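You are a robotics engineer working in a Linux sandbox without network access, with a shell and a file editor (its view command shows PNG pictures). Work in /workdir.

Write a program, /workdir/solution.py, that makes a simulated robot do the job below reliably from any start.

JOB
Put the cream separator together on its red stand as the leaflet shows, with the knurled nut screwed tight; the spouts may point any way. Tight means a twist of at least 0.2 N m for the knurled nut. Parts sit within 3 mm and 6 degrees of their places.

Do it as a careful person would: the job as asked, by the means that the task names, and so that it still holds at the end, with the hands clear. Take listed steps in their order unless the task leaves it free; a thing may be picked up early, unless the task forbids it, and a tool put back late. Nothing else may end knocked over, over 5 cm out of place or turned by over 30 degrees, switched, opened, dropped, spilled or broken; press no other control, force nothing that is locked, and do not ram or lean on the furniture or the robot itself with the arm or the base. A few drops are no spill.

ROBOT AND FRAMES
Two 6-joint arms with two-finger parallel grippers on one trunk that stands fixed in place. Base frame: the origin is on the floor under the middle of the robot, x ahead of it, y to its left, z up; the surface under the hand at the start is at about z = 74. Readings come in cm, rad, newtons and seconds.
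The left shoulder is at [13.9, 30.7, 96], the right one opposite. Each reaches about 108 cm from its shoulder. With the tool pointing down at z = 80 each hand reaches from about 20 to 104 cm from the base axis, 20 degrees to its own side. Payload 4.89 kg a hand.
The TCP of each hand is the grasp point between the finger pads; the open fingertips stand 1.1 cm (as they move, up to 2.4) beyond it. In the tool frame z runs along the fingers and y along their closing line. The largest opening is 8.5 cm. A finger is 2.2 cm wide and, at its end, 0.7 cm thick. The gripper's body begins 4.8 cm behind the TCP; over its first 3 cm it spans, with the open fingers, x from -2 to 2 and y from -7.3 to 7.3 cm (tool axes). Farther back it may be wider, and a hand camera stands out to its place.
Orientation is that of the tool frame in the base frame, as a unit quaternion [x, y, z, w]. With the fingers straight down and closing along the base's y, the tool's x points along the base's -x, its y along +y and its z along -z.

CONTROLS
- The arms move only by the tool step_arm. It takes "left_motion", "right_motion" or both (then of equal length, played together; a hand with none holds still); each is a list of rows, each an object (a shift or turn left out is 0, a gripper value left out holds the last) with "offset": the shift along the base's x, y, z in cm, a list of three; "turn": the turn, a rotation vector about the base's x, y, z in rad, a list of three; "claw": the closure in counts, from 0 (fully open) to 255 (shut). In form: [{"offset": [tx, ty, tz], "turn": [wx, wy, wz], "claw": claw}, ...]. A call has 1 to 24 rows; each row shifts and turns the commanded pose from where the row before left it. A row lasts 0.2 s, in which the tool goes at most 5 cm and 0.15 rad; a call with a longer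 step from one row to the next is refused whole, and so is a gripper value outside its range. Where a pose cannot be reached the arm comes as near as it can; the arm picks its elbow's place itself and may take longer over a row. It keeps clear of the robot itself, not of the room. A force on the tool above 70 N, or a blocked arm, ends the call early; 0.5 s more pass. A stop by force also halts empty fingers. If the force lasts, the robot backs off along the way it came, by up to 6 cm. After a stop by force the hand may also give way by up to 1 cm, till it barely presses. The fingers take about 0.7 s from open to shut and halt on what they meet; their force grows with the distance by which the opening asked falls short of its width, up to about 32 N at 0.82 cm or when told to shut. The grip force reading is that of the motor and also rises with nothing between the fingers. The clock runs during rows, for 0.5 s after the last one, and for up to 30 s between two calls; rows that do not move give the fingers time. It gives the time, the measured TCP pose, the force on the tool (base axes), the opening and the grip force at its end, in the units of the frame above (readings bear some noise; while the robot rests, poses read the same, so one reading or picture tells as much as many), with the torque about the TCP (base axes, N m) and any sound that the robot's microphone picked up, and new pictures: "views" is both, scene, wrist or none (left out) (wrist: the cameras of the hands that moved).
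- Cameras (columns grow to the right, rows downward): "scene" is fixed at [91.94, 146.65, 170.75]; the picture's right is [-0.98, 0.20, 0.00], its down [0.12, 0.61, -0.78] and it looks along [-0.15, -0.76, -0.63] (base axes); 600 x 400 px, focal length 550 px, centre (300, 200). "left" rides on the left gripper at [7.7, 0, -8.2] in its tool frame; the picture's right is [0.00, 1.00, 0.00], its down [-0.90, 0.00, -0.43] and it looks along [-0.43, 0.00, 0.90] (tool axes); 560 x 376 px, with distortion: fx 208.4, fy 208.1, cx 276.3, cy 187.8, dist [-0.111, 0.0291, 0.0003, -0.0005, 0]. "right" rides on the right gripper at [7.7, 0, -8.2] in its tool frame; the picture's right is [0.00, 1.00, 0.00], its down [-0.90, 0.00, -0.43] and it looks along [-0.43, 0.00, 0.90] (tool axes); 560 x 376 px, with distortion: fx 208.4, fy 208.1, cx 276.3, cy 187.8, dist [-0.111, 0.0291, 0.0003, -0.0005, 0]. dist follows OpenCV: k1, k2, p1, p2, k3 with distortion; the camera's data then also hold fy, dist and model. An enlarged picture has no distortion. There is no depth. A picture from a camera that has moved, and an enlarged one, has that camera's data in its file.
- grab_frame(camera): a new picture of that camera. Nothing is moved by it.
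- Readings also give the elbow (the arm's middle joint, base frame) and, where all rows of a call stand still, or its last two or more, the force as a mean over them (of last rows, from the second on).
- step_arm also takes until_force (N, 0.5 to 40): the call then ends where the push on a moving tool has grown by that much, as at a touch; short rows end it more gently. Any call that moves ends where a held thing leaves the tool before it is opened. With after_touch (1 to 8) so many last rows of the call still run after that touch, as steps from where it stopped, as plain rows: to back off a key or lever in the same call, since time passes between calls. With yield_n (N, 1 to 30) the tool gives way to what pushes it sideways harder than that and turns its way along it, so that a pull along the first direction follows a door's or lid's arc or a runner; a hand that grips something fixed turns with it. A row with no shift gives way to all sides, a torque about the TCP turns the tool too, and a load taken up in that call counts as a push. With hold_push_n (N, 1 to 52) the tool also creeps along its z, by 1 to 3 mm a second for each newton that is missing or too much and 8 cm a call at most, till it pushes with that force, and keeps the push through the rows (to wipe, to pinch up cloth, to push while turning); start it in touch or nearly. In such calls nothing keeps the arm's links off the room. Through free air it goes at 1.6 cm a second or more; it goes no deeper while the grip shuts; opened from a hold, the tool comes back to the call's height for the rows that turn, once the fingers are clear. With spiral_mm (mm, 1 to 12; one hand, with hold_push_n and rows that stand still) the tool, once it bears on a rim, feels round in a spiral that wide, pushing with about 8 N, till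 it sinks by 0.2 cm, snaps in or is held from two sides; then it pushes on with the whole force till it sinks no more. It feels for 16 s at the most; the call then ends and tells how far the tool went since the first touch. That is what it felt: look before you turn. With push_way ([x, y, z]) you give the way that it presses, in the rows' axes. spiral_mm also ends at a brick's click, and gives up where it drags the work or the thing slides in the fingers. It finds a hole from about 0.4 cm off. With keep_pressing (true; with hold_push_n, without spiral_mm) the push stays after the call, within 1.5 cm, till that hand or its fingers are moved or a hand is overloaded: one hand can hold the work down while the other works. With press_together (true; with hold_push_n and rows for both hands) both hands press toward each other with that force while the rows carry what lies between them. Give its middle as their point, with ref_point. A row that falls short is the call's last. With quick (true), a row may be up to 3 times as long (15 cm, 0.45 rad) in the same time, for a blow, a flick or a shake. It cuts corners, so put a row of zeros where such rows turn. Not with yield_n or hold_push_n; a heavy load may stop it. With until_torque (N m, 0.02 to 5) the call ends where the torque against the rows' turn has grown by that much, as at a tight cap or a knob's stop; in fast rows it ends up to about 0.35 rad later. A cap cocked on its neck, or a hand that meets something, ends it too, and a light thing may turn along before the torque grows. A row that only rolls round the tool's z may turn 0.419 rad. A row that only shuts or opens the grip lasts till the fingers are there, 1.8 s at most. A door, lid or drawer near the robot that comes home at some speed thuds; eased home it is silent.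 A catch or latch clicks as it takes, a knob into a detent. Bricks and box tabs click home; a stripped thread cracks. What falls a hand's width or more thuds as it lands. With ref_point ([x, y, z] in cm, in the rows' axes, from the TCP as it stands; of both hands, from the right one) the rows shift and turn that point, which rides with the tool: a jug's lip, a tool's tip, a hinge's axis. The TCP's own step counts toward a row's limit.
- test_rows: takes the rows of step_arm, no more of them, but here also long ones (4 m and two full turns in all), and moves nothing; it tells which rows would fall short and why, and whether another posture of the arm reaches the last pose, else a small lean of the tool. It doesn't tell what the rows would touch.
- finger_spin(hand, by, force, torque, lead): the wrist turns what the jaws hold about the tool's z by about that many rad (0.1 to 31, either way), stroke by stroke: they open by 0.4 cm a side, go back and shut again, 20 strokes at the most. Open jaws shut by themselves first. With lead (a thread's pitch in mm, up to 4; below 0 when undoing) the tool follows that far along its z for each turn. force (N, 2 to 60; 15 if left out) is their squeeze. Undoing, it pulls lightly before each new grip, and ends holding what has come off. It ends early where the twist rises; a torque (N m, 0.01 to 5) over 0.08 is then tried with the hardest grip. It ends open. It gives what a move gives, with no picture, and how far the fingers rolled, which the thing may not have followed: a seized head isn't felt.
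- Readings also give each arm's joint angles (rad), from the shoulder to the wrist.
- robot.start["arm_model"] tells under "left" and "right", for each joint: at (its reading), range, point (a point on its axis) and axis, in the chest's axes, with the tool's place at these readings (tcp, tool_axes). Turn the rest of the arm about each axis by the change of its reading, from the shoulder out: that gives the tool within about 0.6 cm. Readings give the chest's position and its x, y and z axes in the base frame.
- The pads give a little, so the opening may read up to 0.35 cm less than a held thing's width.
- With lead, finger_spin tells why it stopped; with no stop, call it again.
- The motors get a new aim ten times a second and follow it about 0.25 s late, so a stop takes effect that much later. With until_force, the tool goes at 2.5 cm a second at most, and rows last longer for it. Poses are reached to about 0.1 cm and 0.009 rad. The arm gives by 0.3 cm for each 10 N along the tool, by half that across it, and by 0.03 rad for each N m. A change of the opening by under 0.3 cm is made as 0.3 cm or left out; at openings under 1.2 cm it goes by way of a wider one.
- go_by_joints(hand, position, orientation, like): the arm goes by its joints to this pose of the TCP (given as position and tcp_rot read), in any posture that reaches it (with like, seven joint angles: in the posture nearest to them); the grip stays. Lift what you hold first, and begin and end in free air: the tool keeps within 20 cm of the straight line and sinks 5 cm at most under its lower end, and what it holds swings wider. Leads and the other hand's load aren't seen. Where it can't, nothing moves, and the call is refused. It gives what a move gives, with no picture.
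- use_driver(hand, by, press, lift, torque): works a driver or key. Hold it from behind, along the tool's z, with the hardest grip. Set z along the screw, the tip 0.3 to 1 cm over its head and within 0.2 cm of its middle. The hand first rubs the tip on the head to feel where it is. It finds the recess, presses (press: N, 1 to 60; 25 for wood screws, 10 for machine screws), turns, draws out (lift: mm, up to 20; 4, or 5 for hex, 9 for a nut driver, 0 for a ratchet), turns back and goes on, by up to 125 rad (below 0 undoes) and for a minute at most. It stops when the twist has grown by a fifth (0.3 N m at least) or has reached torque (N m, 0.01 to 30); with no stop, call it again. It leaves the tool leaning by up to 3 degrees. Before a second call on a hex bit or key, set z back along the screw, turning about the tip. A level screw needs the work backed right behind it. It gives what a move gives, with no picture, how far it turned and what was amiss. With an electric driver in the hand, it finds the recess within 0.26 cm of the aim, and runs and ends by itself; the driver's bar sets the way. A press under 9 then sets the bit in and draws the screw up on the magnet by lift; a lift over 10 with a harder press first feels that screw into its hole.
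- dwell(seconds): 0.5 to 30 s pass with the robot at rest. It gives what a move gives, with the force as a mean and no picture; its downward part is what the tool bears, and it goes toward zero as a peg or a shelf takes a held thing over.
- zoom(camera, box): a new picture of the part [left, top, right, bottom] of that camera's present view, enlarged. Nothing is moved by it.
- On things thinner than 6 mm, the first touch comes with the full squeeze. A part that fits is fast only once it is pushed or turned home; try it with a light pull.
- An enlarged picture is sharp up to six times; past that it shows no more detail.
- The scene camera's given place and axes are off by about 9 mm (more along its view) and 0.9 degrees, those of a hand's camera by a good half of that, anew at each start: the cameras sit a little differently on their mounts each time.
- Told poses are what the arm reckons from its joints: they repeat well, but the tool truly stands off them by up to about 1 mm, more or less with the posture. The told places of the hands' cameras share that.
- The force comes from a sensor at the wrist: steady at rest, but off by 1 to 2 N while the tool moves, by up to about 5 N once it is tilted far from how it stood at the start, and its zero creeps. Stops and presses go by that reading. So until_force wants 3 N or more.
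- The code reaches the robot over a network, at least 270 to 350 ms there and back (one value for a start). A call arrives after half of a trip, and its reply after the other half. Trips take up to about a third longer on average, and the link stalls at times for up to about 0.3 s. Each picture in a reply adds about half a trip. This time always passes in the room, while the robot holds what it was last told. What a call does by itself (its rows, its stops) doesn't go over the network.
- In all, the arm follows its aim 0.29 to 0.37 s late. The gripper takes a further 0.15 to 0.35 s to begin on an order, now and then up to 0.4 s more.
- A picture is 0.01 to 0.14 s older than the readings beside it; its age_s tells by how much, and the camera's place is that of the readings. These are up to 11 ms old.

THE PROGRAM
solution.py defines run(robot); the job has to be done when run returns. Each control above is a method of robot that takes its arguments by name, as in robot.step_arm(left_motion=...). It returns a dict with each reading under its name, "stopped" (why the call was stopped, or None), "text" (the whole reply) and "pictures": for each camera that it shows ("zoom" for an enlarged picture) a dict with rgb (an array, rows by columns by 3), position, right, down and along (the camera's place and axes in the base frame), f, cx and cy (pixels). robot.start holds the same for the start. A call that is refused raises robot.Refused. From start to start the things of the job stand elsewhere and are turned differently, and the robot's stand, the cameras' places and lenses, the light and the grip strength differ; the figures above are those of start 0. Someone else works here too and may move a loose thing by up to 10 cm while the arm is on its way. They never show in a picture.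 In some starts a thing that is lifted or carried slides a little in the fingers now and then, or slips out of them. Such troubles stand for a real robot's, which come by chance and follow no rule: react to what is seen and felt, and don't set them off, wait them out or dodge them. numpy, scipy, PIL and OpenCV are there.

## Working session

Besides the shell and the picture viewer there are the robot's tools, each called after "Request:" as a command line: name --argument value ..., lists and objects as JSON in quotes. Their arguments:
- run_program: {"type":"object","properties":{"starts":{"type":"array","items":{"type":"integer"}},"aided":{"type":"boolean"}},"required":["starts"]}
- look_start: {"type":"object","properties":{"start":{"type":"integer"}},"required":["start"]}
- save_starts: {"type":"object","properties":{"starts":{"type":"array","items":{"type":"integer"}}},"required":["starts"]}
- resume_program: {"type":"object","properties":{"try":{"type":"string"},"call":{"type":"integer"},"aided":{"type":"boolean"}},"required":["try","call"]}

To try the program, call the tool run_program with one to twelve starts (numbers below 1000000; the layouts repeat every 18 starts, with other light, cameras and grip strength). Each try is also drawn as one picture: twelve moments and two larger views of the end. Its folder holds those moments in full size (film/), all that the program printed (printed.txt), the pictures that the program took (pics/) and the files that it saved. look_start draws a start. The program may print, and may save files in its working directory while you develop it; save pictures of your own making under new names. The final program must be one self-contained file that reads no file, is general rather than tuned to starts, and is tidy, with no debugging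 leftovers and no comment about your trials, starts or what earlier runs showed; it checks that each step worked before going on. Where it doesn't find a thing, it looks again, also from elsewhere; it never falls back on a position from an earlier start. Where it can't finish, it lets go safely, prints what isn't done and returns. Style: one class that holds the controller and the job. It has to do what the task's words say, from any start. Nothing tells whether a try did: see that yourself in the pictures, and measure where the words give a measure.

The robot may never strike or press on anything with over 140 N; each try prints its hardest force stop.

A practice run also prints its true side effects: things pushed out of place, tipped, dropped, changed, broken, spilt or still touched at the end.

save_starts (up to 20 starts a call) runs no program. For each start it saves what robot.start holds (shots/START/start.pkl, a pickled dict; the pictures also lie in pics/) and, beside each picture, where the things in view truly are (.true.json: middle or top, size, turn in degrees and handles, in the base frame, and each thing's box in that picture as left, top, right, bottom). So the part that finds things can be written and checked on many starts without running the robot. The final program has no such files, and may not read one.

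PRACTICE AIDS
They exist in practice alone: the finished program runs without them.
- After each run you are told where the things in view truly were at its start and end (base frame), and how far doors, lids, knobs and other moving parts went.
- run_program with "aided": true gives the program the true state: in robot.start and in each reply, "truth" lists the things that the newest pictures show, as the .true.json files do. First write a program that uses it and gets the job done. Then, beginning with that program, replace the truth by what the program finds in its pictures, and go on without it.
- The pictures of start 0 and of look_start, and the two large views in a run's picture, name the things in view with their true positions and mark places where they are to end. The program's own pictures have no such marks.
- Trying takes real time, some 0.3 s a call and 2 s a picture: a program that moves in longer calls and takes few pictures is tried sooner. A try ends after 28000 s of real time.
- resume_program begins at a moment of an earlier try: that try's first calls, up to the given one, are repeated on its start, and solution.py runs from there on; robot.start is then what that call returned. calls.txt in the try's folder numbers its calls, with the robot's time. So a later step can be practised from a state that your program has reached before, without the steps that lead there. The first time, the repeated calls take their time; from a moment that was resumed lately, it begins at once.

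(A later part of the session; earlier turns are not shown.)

View /workdir/tmp/a.png

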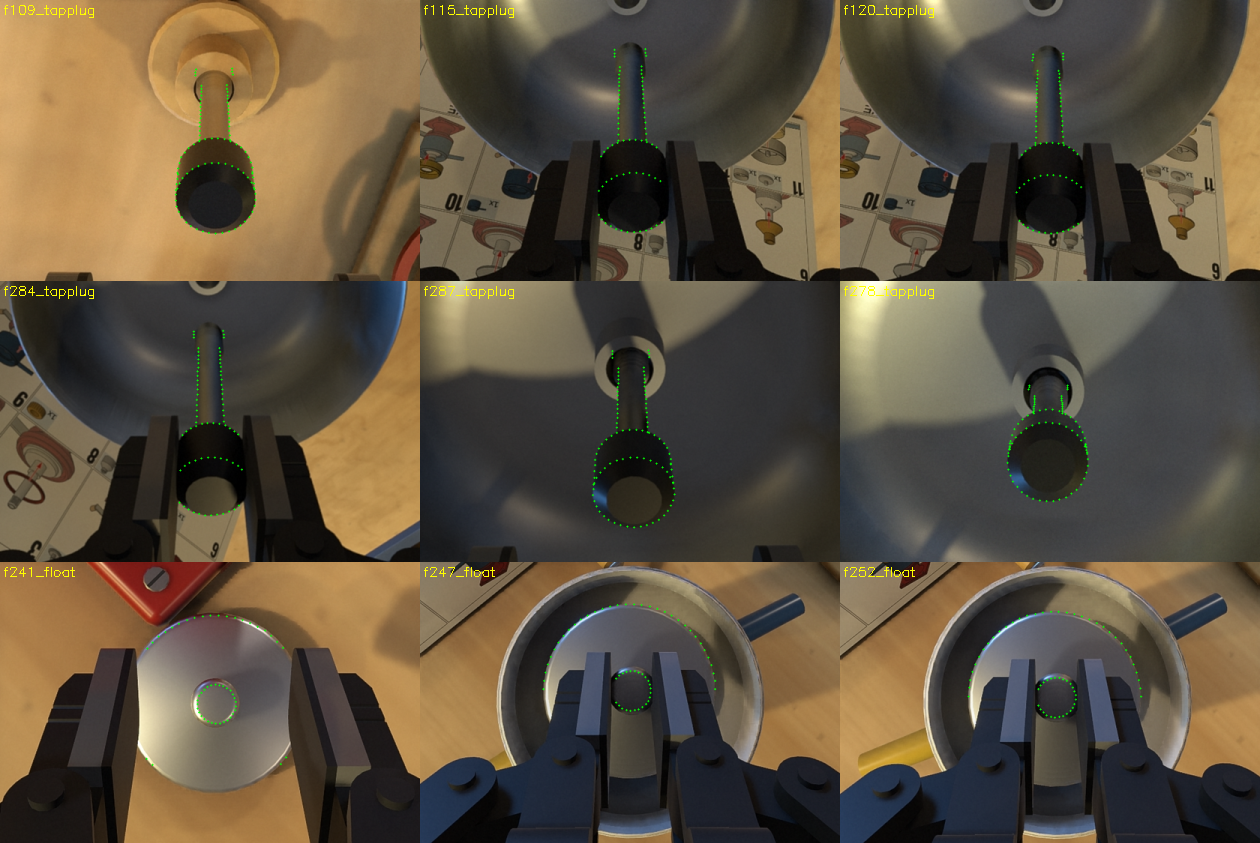

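```bash
cd /workdir
grep -h 'TW\|rest \|finger_spin\|rolled' runs/011_start1/log.txt | cut -c1-200; tail -8 runs/011_start1/log.txt | cut -c1-400; for n in 5 4 11 12 13; do echo == $n; sed -n '/TIGHTEN/,/inspect kn/p' runs/011_start$n/log.txt | grep 'torque=\|inspect\|play [lr] 4 \[' | awk '{printf "%s %s %s | ", $1,$2,($0~/STOP/?"STOP":"")} END{print ""}'; grep 'fit knurled' runs/011_start$n/log.txt | tail -1 | cut -c1-150; done; for n in 0 8 9 10; do echo == $n; grep 'HOLD' runs/011_start$n/log.txt | sed -n '1p;4p'| cut -c1-150;  sed -n '/ADD skim m/,/ADD cream/p' runs/011_start$n/log.txt | grep 'heading\|lowered\|inspect\|fit' | cut -c1-165 | head -9; done
```

```text
108   268    TW 0 0.01 [-0.12, 0.0, 0.51] [0.08, -0.28, -0.25] [-4.9, -0.9, -1.0] 44.2
109   270    TW 1 0.01 [-0.12, -0.03, 0.39] [0.09, -0.29, -0.09] [-5.3, -2.1, -1.2] 44.0
110   271    TW 2 0.01 [-0.1, -0.01, 0.19] [0.11, -0.28, 0.12] [-5.2, -2.9, -1.1] 43.9
111   272    TW 3 0.01 [-0.06, -0.1, 0.04] [0.1, -0.26, 0.26] [-5.2, -2.9, -1.0] 43.7
112   274    TW 4 0.01 [-0.18, -0.16, 0.55] [-0.03, -0.13, -0.34] [-4.1, 0.3, -1.1] 44.0
113   275    TW 5 0.01 [-0.23, -0.02, 0.59] [0.09, -0.16, -0.3] [-4.5, -1.2, -0.2] 43.8
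115   275    rest [-0.22, 0.19, 0.24] [('bowl bottom', -131.0), ('bowl hood', -139.0), ('knurled nut', -112.0)]
116   280    TW 6 0.01 [-0.16, 0.0, 0.45] [0.09, -0.14, -0.18] [-5.3, -2.1, -0.2] 44.5
117   281    TW 7 0.01 [-0.18, -0.04, 0.27] [0.12, -0.17, 0.0] [-5.8, -2.5, 0.2] 43.8
118   282    TW 8 0.01 [-0.24, -0.06, 0.11] [0.13, -0.16, 0.21] [-5.3, -2.7, 0.4] 43.9
119   284    TW 9 0.01 [-0.21, 0.0, 0.27] [0.15, -0.2, 0.02] [-5.0, -1.8, -0.4] 43.6
120   285    TW 10 0.01 [-0.24, -0.04, 0.69] [0.1, 0.01, -0.39] [-4.1, -1.5, -0.5] 43.1
122   285    rest [-0.11, 0.44, 0.23] [('bowl bottom', -131.0), ('bowl hood', -139.0), ('knurled nut', -112.0)]
123   290    TW 11 0.01 [-0.09, 0.04, 0.47] [0.05, -0.36, -0.2] [-4.1, -2.1, -1.0] 43.4
124   291    TW 12 0.01 [-0.16, 0.08, 0.34] [0.11, -0.29, -0.01] [-5.1, -2.9, -0.9] 43.8
125   292    TW 13 0.01 [-0.22, -0.18, 0.15] [0.09, -0.09, 0.14] [-4.6, -2.7, -0.7] 43.8
126   294    TW 14 0.01 [-0.14, -0.12, 0.07] [0.11, -0.04, 0.24] [-4.6, -2.1, -0.4] 44.0
127   295    TW 15 0.01 [-0.09, -0.04, 0.67] [0.13, -0.2, -0.36] [-4.5, -1.3, -0.7] 44.7
129   295    rest [0.1, 0.24, 0.49] [('bowl bottom', -131.0), ('bowl hood', -140.0), ('knurled nut', -113.0)]
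right_torque: [0.15, -0.13, 0.38]
right_finger_gap: 7.16
right_grip_force: 42.4
right_joint angles:
134   318    fit knurled nut q0.85 [69.53 32.88 90.52] d [-0.07  0.01  0.05] tilt [-0.   0.4] TRUE [69.6 32.9] [90.4, 91.6] tilt 0 yaw -113.0
134   318   inspect knurled nut True miss [-0.07  0.01  0.05]
135   324 PRINT The separator is put together.
135   324 END
== 5
93 210  | 96 221  | 99 234  | 102 245  | 105 258  | 108 269  | 111 278 STOP | 117 290  | 
117   290    fit knurled nut q0.82 [69.68 32.86 90.45] d [-0.06 -0.04  0.02] tilt [0.2 0.2] TRUE [69.6 32.9] [90.4, 91.6] tilt 0 yaw -142.0
== 4
99 218  | 102 231  | 105 244  | 108 257  | 111 270  | 114 283  | 117 294 STOP | 125 309  | 
125   309    fit knurled nut q0.84 [ 72.57 -25.86  90.39] d [ 0.04  0.05 -0.05] tilt [0.3 0.2] TRUE [ 72.5 -26. ] [90.4, 91.6] tilt 0 yaw -175.0
== 11
173 403  | 176 416  | 179 427  | 182 439  | 185 452  | 188 463  | 191 473 STOP | 201 491  | 
201   491    fit knurled nut q0.79 [69.53 32.93 90.45] d [-0.06  0.02 -0.01] tilt [0.7 0.2] TRUE [69.6 32.9] [90.4, 91.6] tilt 0 yaw -143.0
== 12
164 373  | 167 384  | 170 396  | 173 408  | 176 420  | 179 432  | 182 441 STOP | 190 455  | 
190   455    fit knurled nut q0.86 [69.7  32.91 90.42] d [ 0.01 -0.   -0.02] tilt [0.5 0.2] TRUE [69.7 32.9] [90.4, 91.6] tilt 0 yaw -132.0
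== 13
163 363  | 166 376  | 169 389  | 172 401  | 175 414  | 178 428  | 181 437 STOP | 188 451  | 
188   451    fit knurled nut q0.86 [69.65 33.01 90.41] d [-0.09  0.01 -0.04] tilt [0.3 0.1] TRUE [69.6 32.9] [90.4, 91.6] tilt 0 yaw -161.0
== 0
 36    68    HOLD [0.6, -0.8, -2.0] [0.17, 0.0, 0.03] 31.3 0.65 TRUE [111.34  45.53] [76.9, 86.4] tilt 12 yaw -142.0
 42    76    HOLD [0.3, -0.5, -2.0] [0.15, -0.03, -0.01] 31.7 0.65 TRUE [111.34  45.53] [76.9, 86.4] tilt 12 yaw -142.0
 27    48    fit skim milk spout q0.86 [111.29  45.99  73.98] d [-0.17  0.29 -0.02] tilt [-0.  0.] TRUE [111.18  46.01] [74.0, 81.1] tilt 0 yaw -140.0
 27    48    heading skim milk spout -140 aw -140.0
 30    57    fit skim milk spout q0.96 [111.19  45.99  73.99] d [-0.09  0.    0.01] tilt [-0.  0.] TRUE [111.18  46.01] [74.0, 81.1] tilt 0 yaw -140.0
 45    85    fit skim milk spout q0.90 [70.42 32.09 87.97] d [ 0.74 -0.82  1.23] tilt [-7.7 -7.7] TRUE [69.99 32.58] [86.7, 96.0] tilt 12 yaw -127.0
 48    93   lowered False foot over table 8.38 seat 8.10
 50    96    fit skim milk spout q0.90 [69.61 32.94 82.15] d [-0.06  0.    0.05] tilt [-0.5  0.5] TRUE [69.65 33.01] [82.1, 89.2] tilt 0 yaw -126.0
 50    96   inspect skim milk spout True miss [-0.06  0.    0.05]
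== 8
 39    71    HOLD [-1.0, 0.7, -1.9] [0.1, -0.13, -0.15] 34.1 0.61 TRUE [113.08  49.93] [76.8, 85.8] tilt 7 yaw -137.0
 45    80    HOLD [-0.9, 0.7, -1.7] [0.08, -0.09, -0.15] 34.4 0.61 TRUE [113.08  49.93] [76.8, 85.8] tilt 8 yaw -137.0
 30    51    fit skim milk spout q0.84 [113.18  50.15  73.99] d [ 0.13  0.03 -0.01] tilt [-0.  0.] TRUE [113.1  50.2] [74.0, 81.1] tilt 0 yaw -135.0
 30    51    heading skim milk spout -135 aw -135.0
 33    61    fit skim milk spout q0.94 [113.17  50.16  74.  ] d [-0.01  0.01  0.01] tilt [-0.  0.] TRUE [113.1  50.2] [74.0, 81.1] tilt 0 yaw -135.0
 47    86    fit skim milk spout q0.91 [70.1  32.11 87.69] d [ 0.37 -0.69  0.89] tilt [-5.7 -4.7] TRUE [69.78 32.52] [86.6, 95.7] tilt 8 yaw -122.0
 50    94   lowered False foot over table 8.29 seat 8.10
 52    96    fit skim milk spout q0.96 [69.72 32.85 82.21] d [ 0.   -0.01  0.11] tilt [-0.4  0.4] TRUE [69.78 32.92] [82.1, 89.2] tilt 0 yaw -122.0
 52    96   inspect skim milk spout True miss [ 0.   -0.01  0.11]
== 9
 36    73    HOLD [-2.3, 0.5, -2.7] [-0.03, -0.39, -0.05] 28.4 2.64 TRUE [110.77  44.67] [76.9, 84.0] tilt 0 yaw -105.0
 42    82    HOLD [-2.3, 0.5, -2.8] [-0.03, -0.39, -0.04] 27.7 2.64 TRUE [110.77  44.67] [76.9, 84.0] tilt 0 yaw -105.0
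 27    52    fit skim milk spout q0.85 [110.94  44.65  73.99] d [-0.08 -0.11 -0.01] tilt [-0.  0.] TRUE [110.92  44.59] [74.0, 81.1] tilt 0 yaw -104.0
 27    52    heading skim milk spout -100 aw -104.0
 30    62    fit skim milk spout q0.95 [110.98  44.63  74.01] d [ 0.04 -0.02  0.02] tilt [-0.  0.] TRUE [110.92  44.59] [74.0, 81.1] tilt 0 yaw -104.0
 44    88    fit skim milk spout q0.89 [69.36 32.95 86.86] d [-0.27  0.04  0.1 ] tilt [-0.   1.5] TRUE [69.47 32.97] [86.7, 93.9] tilt 0 yaw -105.0
 47    95   lowered False foot over table 9.33 seat 8.10
 49    97    fit skim milk spout q0.32 [69.54 32.99 81.91] d [-0.07  0.03 -0.19] tilt [0.7 0.1] TRUE [71.22 31.76] [79.3, 91.0] tilt 17 yaw -106.0
 52   105    fit skim milk spout q0.40 [69.83 32.83 81.89] d [ 0.22 -0.12 -0.21] tilt [2.8 1.9] TRUE [71.22 31.76] [79.3, 91.0] tilt 17 yaw -106.0
 52   105    fit skim milk spout q0.60 [69.61 33.13 83.67] d [0.01 0.18 0.57] tilt [16.5 17. ] TRUE [71.22 31.76] [79.3, 91.0] tilt 17 yaw -106.0
 52   105   inspect skim milk spout False miss [0.01 0.18 1.57]
== 10
 39    71    HOLD [0.7, 0.0, -0.4] [0.02, 0.14, 0.06] 29.3 0.72 TRUE [112.51  49.24] [76.6, 86.4] tilt 9 yaw -125.0
 45    80    HOLD [0.7, -0.1, -0.3] [0.02, 0.15, 0.07] 29.0 0.72 TRUE [112.51  49.24] [76.6, 86.5] tilt 10 yaw -125.0
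 30    51    fit skim milk spout q0.80 [112.22  49.67  73.97] d [-0.25 -0.04 -0.01] tilt [-0.  0.] TRUE [112.32  49.7 ] [74.0, 81.1] tilt 0 yaw -123.0
 30    51    heading skim milk spout -120 aw -123.0
 33    61    fit skim milk spout q0.93 [112.42  49.66  73.99] d [ 0.19 -0.01  0.02] tilt [-0.  0.] TRUE [112.32  49.7 ] [74.0, 81.1] tilt 0 yaw -123.0
 48    89    fit skim milk spout q0.88 [69.8  31.97 87.87] d [ 0.23 -0.94  1.07] tilt [-8.9 -3.6] TRUE [69.61 32.54] [86.5, 96.5] tilt 10 yaw -125.0
 51    98   lowered False foot over table 8.31 seat 8.10
 53   101    fit skim milk spout q0.94 [69.64 32.89 82.18] d [ 0.03 -0.02  0.1 ] tilt [-0.   0.2] TRUE [69.66 32.87] [82.1, 89.2] tilt 0 yaw -124.0
 53   101   inspect skim milk spout True miss [ 0.03 -0.02  0.1 ]
```

```bash
cd /workdir; sed -n '/ADD cream/,$p' runs/011_start7/log.txt | cut -c1-175 | grep -v 'play r [0-9] force=8' | head -60; echo; sed -n '/ADD bowl bottom/,/ADD rub/p' runs/011_start4/log.txt | cut -c1-175
```

```text
 24    34 ADD cream spout
 27    48    fit cream spout q0.86 [ 90.54 -31.97  73.99] d [-0.05  0.   -0.  ] tilt [-0. -0.] TRUE [ 90.54 -31.94] [74.0, 77.3] tilt 0 yaw -6.0
 27    48    heading cream spout -5  yaw -6.0
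 27    48   grip cream spout [ 89.62 -26.75  78.17   0.17  -0.    -0.  ]
 29    52    fit cream spout q0.90 [ 90.64 -32.    74.01] d [ 0.1  -0.03  0.01] tilt [-0. -0.] TRUE [ 90.54 -31.94] [74.0, 77.3] tilt 0 yaw -6.0
 32    58    play r 1 [ 89.67 -26.76  78.2 ] F -0.2 -0.6 0.5 T 0.17 -0.01 0.02 gap 0.72 
 35    63    fit cream spout q0.83 [ 72.54 -26.    86.8 ] d [0.04 0.01 0.15] tilt [-1.1 -0. ] TRUE [ 72.36 -25.99] [86.6, 90.2] tilt 1 yaw 9.0
 38    70    play r 14 force=5 [ 70.27 -21.24  86.42] F -0.4 -1.2 -1.0 T 0.18 -0.05 0.01 gap 0.72 
 38    70   lowered False foot over table 8.30 seat 8.10
 40    72    fit cream spout q0.95 [ 72.55 -25.98  82.13] d [-0.03  0.02  0.03] tilt [0.  0.4] TRUE [ 72.46 -26.03] [82.1, 85.4] tilt 0 yaw 10.0
 40    72   inspect cream spout True miss [-0.03  0.02  0.03]
 40    72 ADD float chamber
 40    72   grip float chamber [89.54 -9.4  79.27  0.52 -0.    0.  ]
 42    76    fit float chamber q0.90 [ 92.23 -14.04  73.97] d [ 0.04 -0.05 -0.02] tilt [-0. -0.] TRUE [ 92.1 -14. ] [74.0, 78.7] tilt 0 yaw -169.0
 45    83    play r 1 [89.57 -9.44 79.28] F -1.1 -0.7 1.0 T 0.2 -0.12 0.01 gap 0.72 
 48    88    fit float chamber q0.87 [ 72.78 -26.1   88.  ] d [ 0.23 -0.05  0.16] tilt [-1.7 -0.7] TRUE [ 72.6 -26. ] [87.8, 92.9] tilt 2 yaw -152.0
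 51    95    play r 12 force=5 [ 68.64 -22.33  90.25] F -0.4 -1.0 -0.3 T 0.16 -0.02 0.0 gap 0.72 
 51    95   lowered False foot over table 10.96 seat 10.75
 53    97    fit float chamber q0.90 [ 72.51 -25.98  84.64] d [-0.05 -0.   -0.11] tilt [-0.4  0.4] TRUE [ 72.4 -26. ] [84.7, 89.4] tilt 0 yaw -152.0
 53    97   inspect float chamber True miss [-0.05 -0.   -0.11]
 53    97 ADD float
 53    97   grip float [78.69 -9.96 77.88  0.52  0.   -0.  ]
 55   100    fit float q0.71 [78.66 -9.76 74.  ] d [-0.03  0.2   0.01] tilt [-0. -0.] TRUE [78.6 -9.8] [74.0, 76.8] tilt 0 yaw -179.0
 58   106    play r 1 [78.76 -9.75 77.83] F -0.7 -1.9 1.4 T 0.24 -0.13 0.02 gap 1.37 
 61   111    fit float q0.79 [ 72.66 -26.01  91.75] d [ 0.14 -0.01 -0.04] tilt [ 0.2 -1.2] TRUE [ 72.5 -26. ] [91.7, 94.5] tilt 0 yaw -180.0
 64   119    play r 15 force=5 [ 72.62 -25.93  90.06] F -0.1 -0.8 2.0 T 0.11 -0.01 0.03 gap 1.37 | STOP row 15 (right hand): the force on the tool c
 64   119   lowered True foot over table 12.23 seat 12.25
 66   121    fit float q0.82 [ 72.62 -25.99  86.12] d [ 0.08 -0.03 -0.13] tilt [1.  0.7] TRUE [ 72.5 -26. ] [86.2, 89.0] tilt 0 yaw -179.0
 66   121   inspect float True miss [ 0.08 -0.03 -0.13]
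 66   121 ADD milk tank
 66   121   grip milk tank [104.66 -27.39  82.03   2.3   -0.18   0.59]
 68   127    fit milk tank q0.75 [111.57 -21.46  73.96] d [ 0.03  0.02 -0.04] tilt [-0.  0.] TRUE [111.4 -21.5] [74.0, 81.9] tilt 0 yaw -177.0
 71   134    play r 1 [104.72 -27.38  81.97] F -0.2 -2.4 1.7 T 0.25 -0.05 0.17 gap 0.36 
 74   140    fit milk tank q0.85 [ 72.19 -25.82  91.7 ] d [-0.4   0.09 -0.15] tilt [-0.1  0.5] TRUE [ 72.  -25.9] [91.6, 99.7] tilt 0 yaw -175.0
 77   146    play r 12 force=5 [ 65.97 -32.04  96.92] F -1.6 -2.5 -1.8 T 0.11 -0.01 0.23 gap 0.36 
 77   146   lowered False foot over table 14.93 seat 14.75
 79   149    fit milk tank q0.89 [ 72.48 -26.    88.63] d [-0.05 -0.05 -0.12] tilt [0.  0.2] TRUE [ 72.3 -26.1] [88.7, 96.6] tilt 0 yaw -175.0
 79   149   inspect milk tank True miss [-0.05 -0.05 -0.12]
 79   149 ADD tap plug
 79   149   grip tap plug [ 31.93 -31.28  84.92   2.36  -0.     0.  ]
 81   153    fit tap plug q0.67 [ 31.88 -31.22  74.81] d [-0.05  0.06  0.01] tilt [-0.  0.] TRUE [ 31.8 -31.2] [74.8, 84.3] tilt 0 yaw 159.0
 84   160    play r 1 [ 31.89 -31.21  84.87] F -0.5 -0.5 1.2 T 0.01 -0.03 0.0 gap 1.8 
 87   167    fit tap plug q0.76 [ 72.59 -26.13  99.26] d [ 0.05 -0.08  0.15] tilt [-0.7  0.3] TRUE [ 72.5 -26.1] [99.2, 108.7] tilt 0 yaw 159.0
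 89   173    play r 19 force=5 [ 72.37 -26.06 101.32] F -0.1 -1.1 0.5 T 0.07 0.0 0.0 gap 1.8 | STOP row 9 (right hand): the force on the tool ch
 89   173   lowered True foot over table 17.31 seat 15.45
 91   175    fit tap plug q0.66 [ 72.43 -26.05  99.09] d [0.02 0.01 0.  ] tilt [-0.2  0.1] TRUE [ 72.4 -26. ] [99.0, 108.6] tilt 0 yaw 159.0
 94   182    play r 19 force=5 [ 72.44 -26.14 101.33] F -0.6 -0.8 -2.9 T 0.1 -0.08 0.01 gap 1.8 | STOP row 9 (right hand): the force on the tool ch
 94   182   lowered True foot over table 17.32 seat 15.45
 96   184    fit tap plug q0.64 [ 72.48 -26.07  99.05] d [ 0.    0.02 -0.  ] tilt [-0.   0.1] TRUE [ 72.4 -26.1] [99.0, 108.5] tilt 1 yaw 159.0
 98   190    play r 19 force=5 [ 72.55 -26.11 101.33] F -0.7 -1.0 -1.6 T 0.1 -0.12 0.04 gap 1.8 | STOP row 9 (right hand): the force on the tool ch
 98   190   lowered True foot over table 17.32 seat 15.45
100   192    fit tap plug q0.65 [ 72.67 -26.04  99.05] d [ 0.   -0.02  0.  ] tilt [-0.2 -0.1] TRUE [ 72.6 -26. ] [99.0, 108.5] tilt 1 yaw 159.0
102   198    play r 19 force=5 [ 72.39 -25.94 101.32] F -0.1 -0.9 -1.2 T 0.11 -0.01 0.04 gap 1.8 | STOP row 9 (right hand): the force on the tool ch
102   198   lowered True foot over table 17.32 seat 15.45
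104   200    fit tap plug q0.65 [ 72.43 -25.93  99.09] d [0.01 0.02 0.08] tilt [-0.2  0.1] TRUE [ 72.4 -25.9] [99.0, 108.6] tilt 1 yaw 159.0
107   207    play r 19 force=5 [ 72.33 -26.16 101.3 ] F 0.1 -1.4 -1.7 T 0.18 -0.01 0.04 gap 1.8 | STOP row 9 (right hand): the force on the tool ch
107   207   lowered True foot over table 17.38 seat 15.45
109   209    fit tap plug q0.65 [ 72.4  -26.17  99.02] d [ 0.02 -0.02 -0.07] tilt [-0.2 -0. ] TRUE [ 72.3 -26.1] [98.9, 108.5] tilt 1 yaw 159.0
112   217    play r 19 force=5 [ 72.64 -25.95 101.32] F -1.0 -0.9 -2.1 T 0.09 -0.15 0.04 gap 1.8 | STOP row 9 (right hand): the force on the tool ch
112   217   lowered True foot over table 17.32 seat 15.45

 24    34 ADD bowl bottom
 24    34   grip bowl bottom [ 60.65 -15.43  82.61  -0.    -0.    -0.  ]
 26    48    fit bowl bottom q0.79 [ 60.62 -15.42  73.98] d [-0.03  0.01 -0.01] tilt [-0. -0.] TRUE [ 60.5 -15.5] [74.0, 83.3] tilt 0 yaw -156.0
 28    55    play r 5 force=8 [ 60.62 -15.38  82.6 ] F 0.2 -0.1 0.9 T 0.01 0.03 0.0 gap 4.46 
 29    57    play r 1 [ 60.62 -15.38  82.62] F 0.2 -0.3 0.6 T 0.05 0.02 -0.01 gap 0.0 
 30    60 PRINT Trying again: the fingers did not close on the bowl bottom
 30    60   grip bowl bottom [ 60.62 -15.42  82.61  -0.    -0.    -0.  ]
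 32    62    fit bowl bottom q0.10 [ 61.2  -16.76  73.99] d [ 0.58 -1.34  0.01] tilt [-0. -0.] TRUE [ 56.3 -21.8] [74.0, 83.3] tilt 0 yaw -150.0
 32    62 PRINT Trying again: the bowl bottom is not where it was
 35    64 recognise bowl bot 0.64 56.4,-21.7 MISSING []
 35    64   grip bowl bottom [ 56.36 -21.73  82.61   0.52   0.    -0.  ]
 37    67    fit bowl bottom q0.70 [ 56.37 -21.72  73.98] d [ 0.    0.01 -0.  ] tilt [0. 0.] TRUE [ 56.3 -21.8] [74.0, 83.3] tilt 0 yaw -150.0
 39    73    play r 5 force=8 [ 56.35 -21.71  82.59] F 0.4 -0.1 1.1 T 0.02 0.04 -0.01 gap 4.46 
 40    75    play r 1 [ 56.35 -21.72  82.6 ] F 0.3 -0.3 1.1 T 0.03 0.0 -0.01 gap 1.58 
 43    83    fit bowl bottom q0.76 [ 72.51 -26.    86.78] d [-0.03  0.02  0.01] tilt [-0.7  1. ] TRUE [ 72.5 -26. ] [86.8, 96.1] tilt 0 yaw -150.0
 46    90    play r 14 force=5 [ 72.44 -26.    91.11] F 0.0 0.2 1.5 T -0.04 0.01 0.0 gap 1.58 | STOP row 13 (right hand): the force on the tool c
 46    90   lowered True foot over table 8.53 seat 8.50
 48    92    fit bowl bottom q0.76 [ 72.53 -25.92  82.49] d [-0.04  0.    0.  ] tilt [-0.  0.] TRUE [ 72.5 -26. ] [82.5, 91.8] tilt 0 yaw -150.0
 48    92   inspect bowl bottom True miss [-0.04  0.    0.  ]
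 48    92 ADD rubber ring
```

```bash
cd /workdir && wc -l src/*.py dev.py plan.py && cat src/a_head.py
```

```text
  174 src/a_head.py
  385 src/b_vision.py
  319 src/c_motion.py
  336 src/d_job.py
  102 dev.py
   51 plan.py
 1367 total
"""Puts the cream separator together on its red stand, in the leaflet's order.

Every part is a body of revolution, so it is found and measured by the circles that it shows
to the hand camera. Lengths are in cm. A frame is a 4 x 4 matrix; a part's frame lies in the
middle of its foot. A tool pose is (x, y, z, yaw, lean about x, lean about y), with the yaw
unwrapped so that the last wrist joint stays within its range between two poses.
"""
import itertools
from types import SimpleNamespace

import cv2
import numpy as np
from scipy.optimize import least_squares
from scipy.spatial.transform import Rotation
from scipy.special import jv

# outline: the section (radius, height); rims: the circles that show as edges;
# rest, seat: the foot's height over the table while waiting and when fitted;
# drop: how far over its seat it is let go;
# onto: the part that guides it in; holder: (radius, height) of what it waits on, cues: its circles;
# grip: radius of the pinched wall (0: across the middle), lowest and highest point of the
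# pads' contact, width held, opening before; pipe: (height, length) of a spout's pipe.
PARTS = {
    'stand': dict(
        outline=[(0, 0), (3.5, 0), (5.6, 7.6), (5.6, 8.1), (5.13, 8.82), (4.69, 8.82), (4.69, 7.85),
                 (1.2, 7.85), (1.2, 8.5), (.48, 8.5), (.48, 10.1), (.3, 10.24), (0, 10.24)],
        rims=[(5.13, 8.82), (4.69, 8.82), (1.2, 8.5)], rest=0),
    'bowl bottom': dict(
        outline=[(0, 0), (3.9, 0), (3.9, .45), (3.25, .45), (3.1, 1.1), (1.15, 1.1), (1.15, 3), (.8, 3),
                 (.8, 7.95), (.75, 9.3), (0, 9.3)],
        rims=[(3.9, .45), (3.1, 1.1), (.75, 9.3), (.47, 9.3)],
        rest=0, seat=8.5, onto='stand', grip=(0, 6.2, 9.3, 1.6, 4.5)),
    'rubber ring': dict(
        outline=[(3.35, 0), (3.8, 0), (3.8, .3), (3.35, .3)], rims=[(3.8, .3), (3.35, .3)],
        rest=2, seat=8.95, drop=1.15, onto='bowl bottom', holder=(6, 2), grip=(3.575, -.4, .3, .4, 1.8)),
    'skimming disc': dict(
        outline=[(0, 0), (2.9, 0), (2.9, .25), (1.15, 2.05), (0, 2.05)],
        rims=[(2.9, .25), (1.15, 2.05), (.85, 2.05)],
        rest=2.45, seat=9.9, onto='bowl bottom', holder=(1, 5.2), grip=(0, -.6, 1, 5.76, 7.2)),
    'necked disc': dict(
        outline=[(0, 0), (2.9, 0), (2.9, .25), (1.15, 2.05), (1.15, 3.6), (0, 3.6)],
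        rims=[(2.9, .25), (1.15, 3.6), (.85, 3.6)],
        rest=2.45, seat=12.4, onto='bowl bottom', holder=(1, 5.2), grip=(0, 2.25, 3.6, 2.3, 4.5)),
    'bowl hood': dict(
        outline=[(0, 0), (3.6, 0), (3.6, 3.7), (1.6, 5.73), (1.6, 7.1), (1.5, 7.2), (0, 7.2)],
        rims=[(3.6, 3.7), (3.6, 0), (1.5, 7.2), (.85, 7.2)],
        rest=0, seat=9.2, onto='bowl bottom', grip=(0, 5.9, 7.2, 3.17, 5.2)),
    'knurled nut': dict(
        outline=[(0, 0), (1.5, 0), (1.5, 1.1), (1.42, 1.2), (0, 1.2)],
        rims=[(1.42, 1.2), (.82, 1.2), (1.5, 0)],
        rest=0, seat=16.45, onto='bowl bottom', grip=(0, .25, 1.2, 2.95, 5)),
    'skim milk spout': dict(
        outline=[(5.2, 0), (5.55, 0), (5.55, 6.6), (5.45, 6.75), (5.15, 7.08), (4.9, 7.08), (5.1, 4.2),
                 (3.25, 6.06), (3.05, 6.06), (5.2, 3.6)],
        rims=[(5.12, 7.08), (3.25, 6.06), (3.05, 6.06), (5.55, 0)],
        rest=0, seat=8.1, drop=.2, onto='stand', grip=(5.25, 5.75, 7.08, .75, 1.9), pipe=(4.6, 11.6)),
    'cream spout': dict(
        outline=[(5.2, 0), (5.55, 0), (5.55, 2.8), (5.15, 3.24), (4.9, 3.24), (5.1, 1), (1.97, 1.98),
                 (1.97, 1.7), (5.2, .5)],
        rims=[(5.15, 3.24), (1.97, 1.98), (5.55, 0)],
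        rest=0, seat=14.35, drop=.2, onto='skim milk spout', grip=(5.3, 1.75, 3.24, .77, 2.2), pipe=(1.2, 10.6)),
    'float chamber': dict(
        outline=[(5.2, 0), (5.6, 0), (5.6, 4), (5.2, 4.65), (4.95, 4.65), (5.1, 1.47), (3.3, 1.47),
                 (3.3, 2.4), (3.1, 2.4), (3.1, 1.47), (0, 1.47), (0, 1.2), (5.2, 1.2)],
        rims=[(5.2, 4.65), (3.22, 2.4), (.27, 1.47), (5.6, 0)],
        rest=0, seat=17, drop=.2, onto='cream spout', grip=(5.3, 2.85, 4.65, .72, 2.2)),
    'float': dict(
        outline=[(0, 0), (2.8, 0), (2.8, 1.1), (2.73, 1.2), (.65, 1.2), (.65, 2.7), (.55, 2.8), (0, 2.8)],
        rims=[(2.73, 1.2), (2.8, 0), (.55, 2.8)],
        rest=0, seat=18.5, onto='float chamber', grip=(0, 1.45, 2.8, 1.3, 3.2)),
    'milk tank': dict(
        outline=[(0, 0), (5.5, 0), (8.3, 4), (9.15, 7.95), (8.85, 7.95), (8, 4), (5.3, .95), (1.12, .95),
                 (1.12, 2.9), (0, 2.9)],
        rims=[(9.1, 7.95), (1.12, 2.9), (.72, 2.9)],
        rest=0, seat=21, drop=.2, onto='float chamber', grip=(8.6, 5.45, 7.95, .45, 2.4), flare=.17),
    'tap plug': dict(
        outline=[(0, 0), (.6, 0), (.6, 1.2), (.4, 1.5), (.4, 7.8), (.9, 7.8), (.9, 9.15), (.57, 9.5), (0, 9.5)],
        rims=[(.9, 9.15), (.9, 7.8)], cues=[(2.2, -.1), (1.2, 2.05)],
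        rest=.8, seat=21.7, onto='milk tank', holder=(2.2, 2.9), grip=(0, 7.7, 9.5, 1.8, 4)),
}
ORDER = (['bowl bottom', 'rubber ring'] + 5 * ['skimming disc'] +
         ['necked disc', 'bowl hood', 'knurled nut', 'skim milk spout', 'cream spout',
          'float chamber', 'float', 'milk tank', 'tap plug'])
# Where a part shows its colour (radius, height), and that colour against the table's as the
# logarithms of red to green, blue to green and brightness.
STEEL = (-.18, .3, .05)
TINTS = {
    'bowl bottom': (2.3, 1.1, STEEL), 'rubber ring': (3.57, .3, (.37, 0, -.4)),
    'skimming disc': (2, 1.2, STEEL), 'necked disc': (2, 1.2, (.08, -.6, -.5)),
    'bowl hood': (2.6, 4.75, STEEL), 'knurled nut': (1.15, 1.2, (0, -.2, -.1)),
    'skim milk spout': (4, 5.4, (-.5, .6, -1.1)), 'cream spout': (3.2, 1.65, (0, -.55, -.2)),
    'float chamber': (2, 1.47, STEEL), 'float': (1.8, 1.2, STEEL),
    'milk tank': (4, 1, STEEL), 'tap plug': (.6, 9.5, (-.05, .1, -1)),
}
LEAFLET = (21.25, 12.5, 27.3)  # half its width, how far back and how high its top edge is
DISC_PITCH = .5                # how much higher each skimming disc sits than the last
TIGHT = .35                    # N m on the nut; the job asks for 0.2
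SLACK = .25                    # how far from its seat a fitted part may be; the job allows 0.3
TABLE = 74.0                   # first guess of the table's height
DOWN = np.diag([-1., 1., -1.])
UP = np.array([0., 0., 1.])


def spin(vector):
    """Rotation matrices of rotation vectors."""
    vector = np.asarray(vector, float)
    return Rotation.from_rotvec(vector.reshape(-1, 3)).as_matrix().reshape(vector.shape + (3,))


def frame(origin, axes=np.eye(3)):
    origin, axes = np.asarray(origin, float), np.asarray(axes, float)
    result = np.zeros(np.broadcast_shapes(origin.shape[:-1], axes.shape[:-2]) + (4, 4))
    result[..., :3, :3], result[..., :3, 3], result[..., 3, 3] = axes, origin, 1
    return result


def carry(frames, points):
    """Points given in these frames, as seen from outside."""
    return points @ np.swapaxes(frames[..., :3, :3], -1, -2) + frames[..., None, :3, 3]


def norm(vectors):
    return np.sqrt(np.square(vectors).sum(-1))


def unit(vectors):
    return vectors / (norm(vectors)[..., None] + 1e-9)


def circle(radius, height, angles):
    return np.stack(np.broadcast_arrays(radius * np.cos(angles), radius * np.sin(angles), height), -1)


def swing(axis):
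    """Rotation vectors of the shortest turns from straight up to these axes."""
    return unit(np.cross(UP, axis)) * np.arccos(np.clip(axis[..., 2:], -1, 1))


def turned(angles):
    """Frames turned about the upright by these angles."""
    return frame(np.zeros(3), spin(np.asarray(angles)[..., None] * UP))


def tool_frames(poses):
    lean = np.concatenate([poses[..., 4:], np.zeros_like(poses[..., :1])], -1)
    return frame(poses[..., :3], spin(poses[..., 3:4] * UP) @ spin(lean) @ DOWN)


def fingertip(gap):
    """How far the fingertips stand beyond the TCP at this opening."""
    return 5.715 * np.sqrt(1 - (gap / 11.43 - .1028) ** 2) - 3.283


def extent(kind):
    """A part's radius and height."""
    return np.max(PARTS[kind]['outline'], 0)


class Assembler:
    """Holds the controller and the job."""

    def __init__(self, robot):
        self.robot = robot
        self.state = robot.start
        self.random = np.random.default_rng(0)
        self.hand, self.helper = 'left', 'right'
        self.table = TABLE
        self.mount_error = np.zeros(6)
        self.leaflet = None
        self.stack = []
        self.waiting = []
        self.holders = []
        self.held = None
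        self.sections = {kind: self.section(kind) for kind in PARTS}
```

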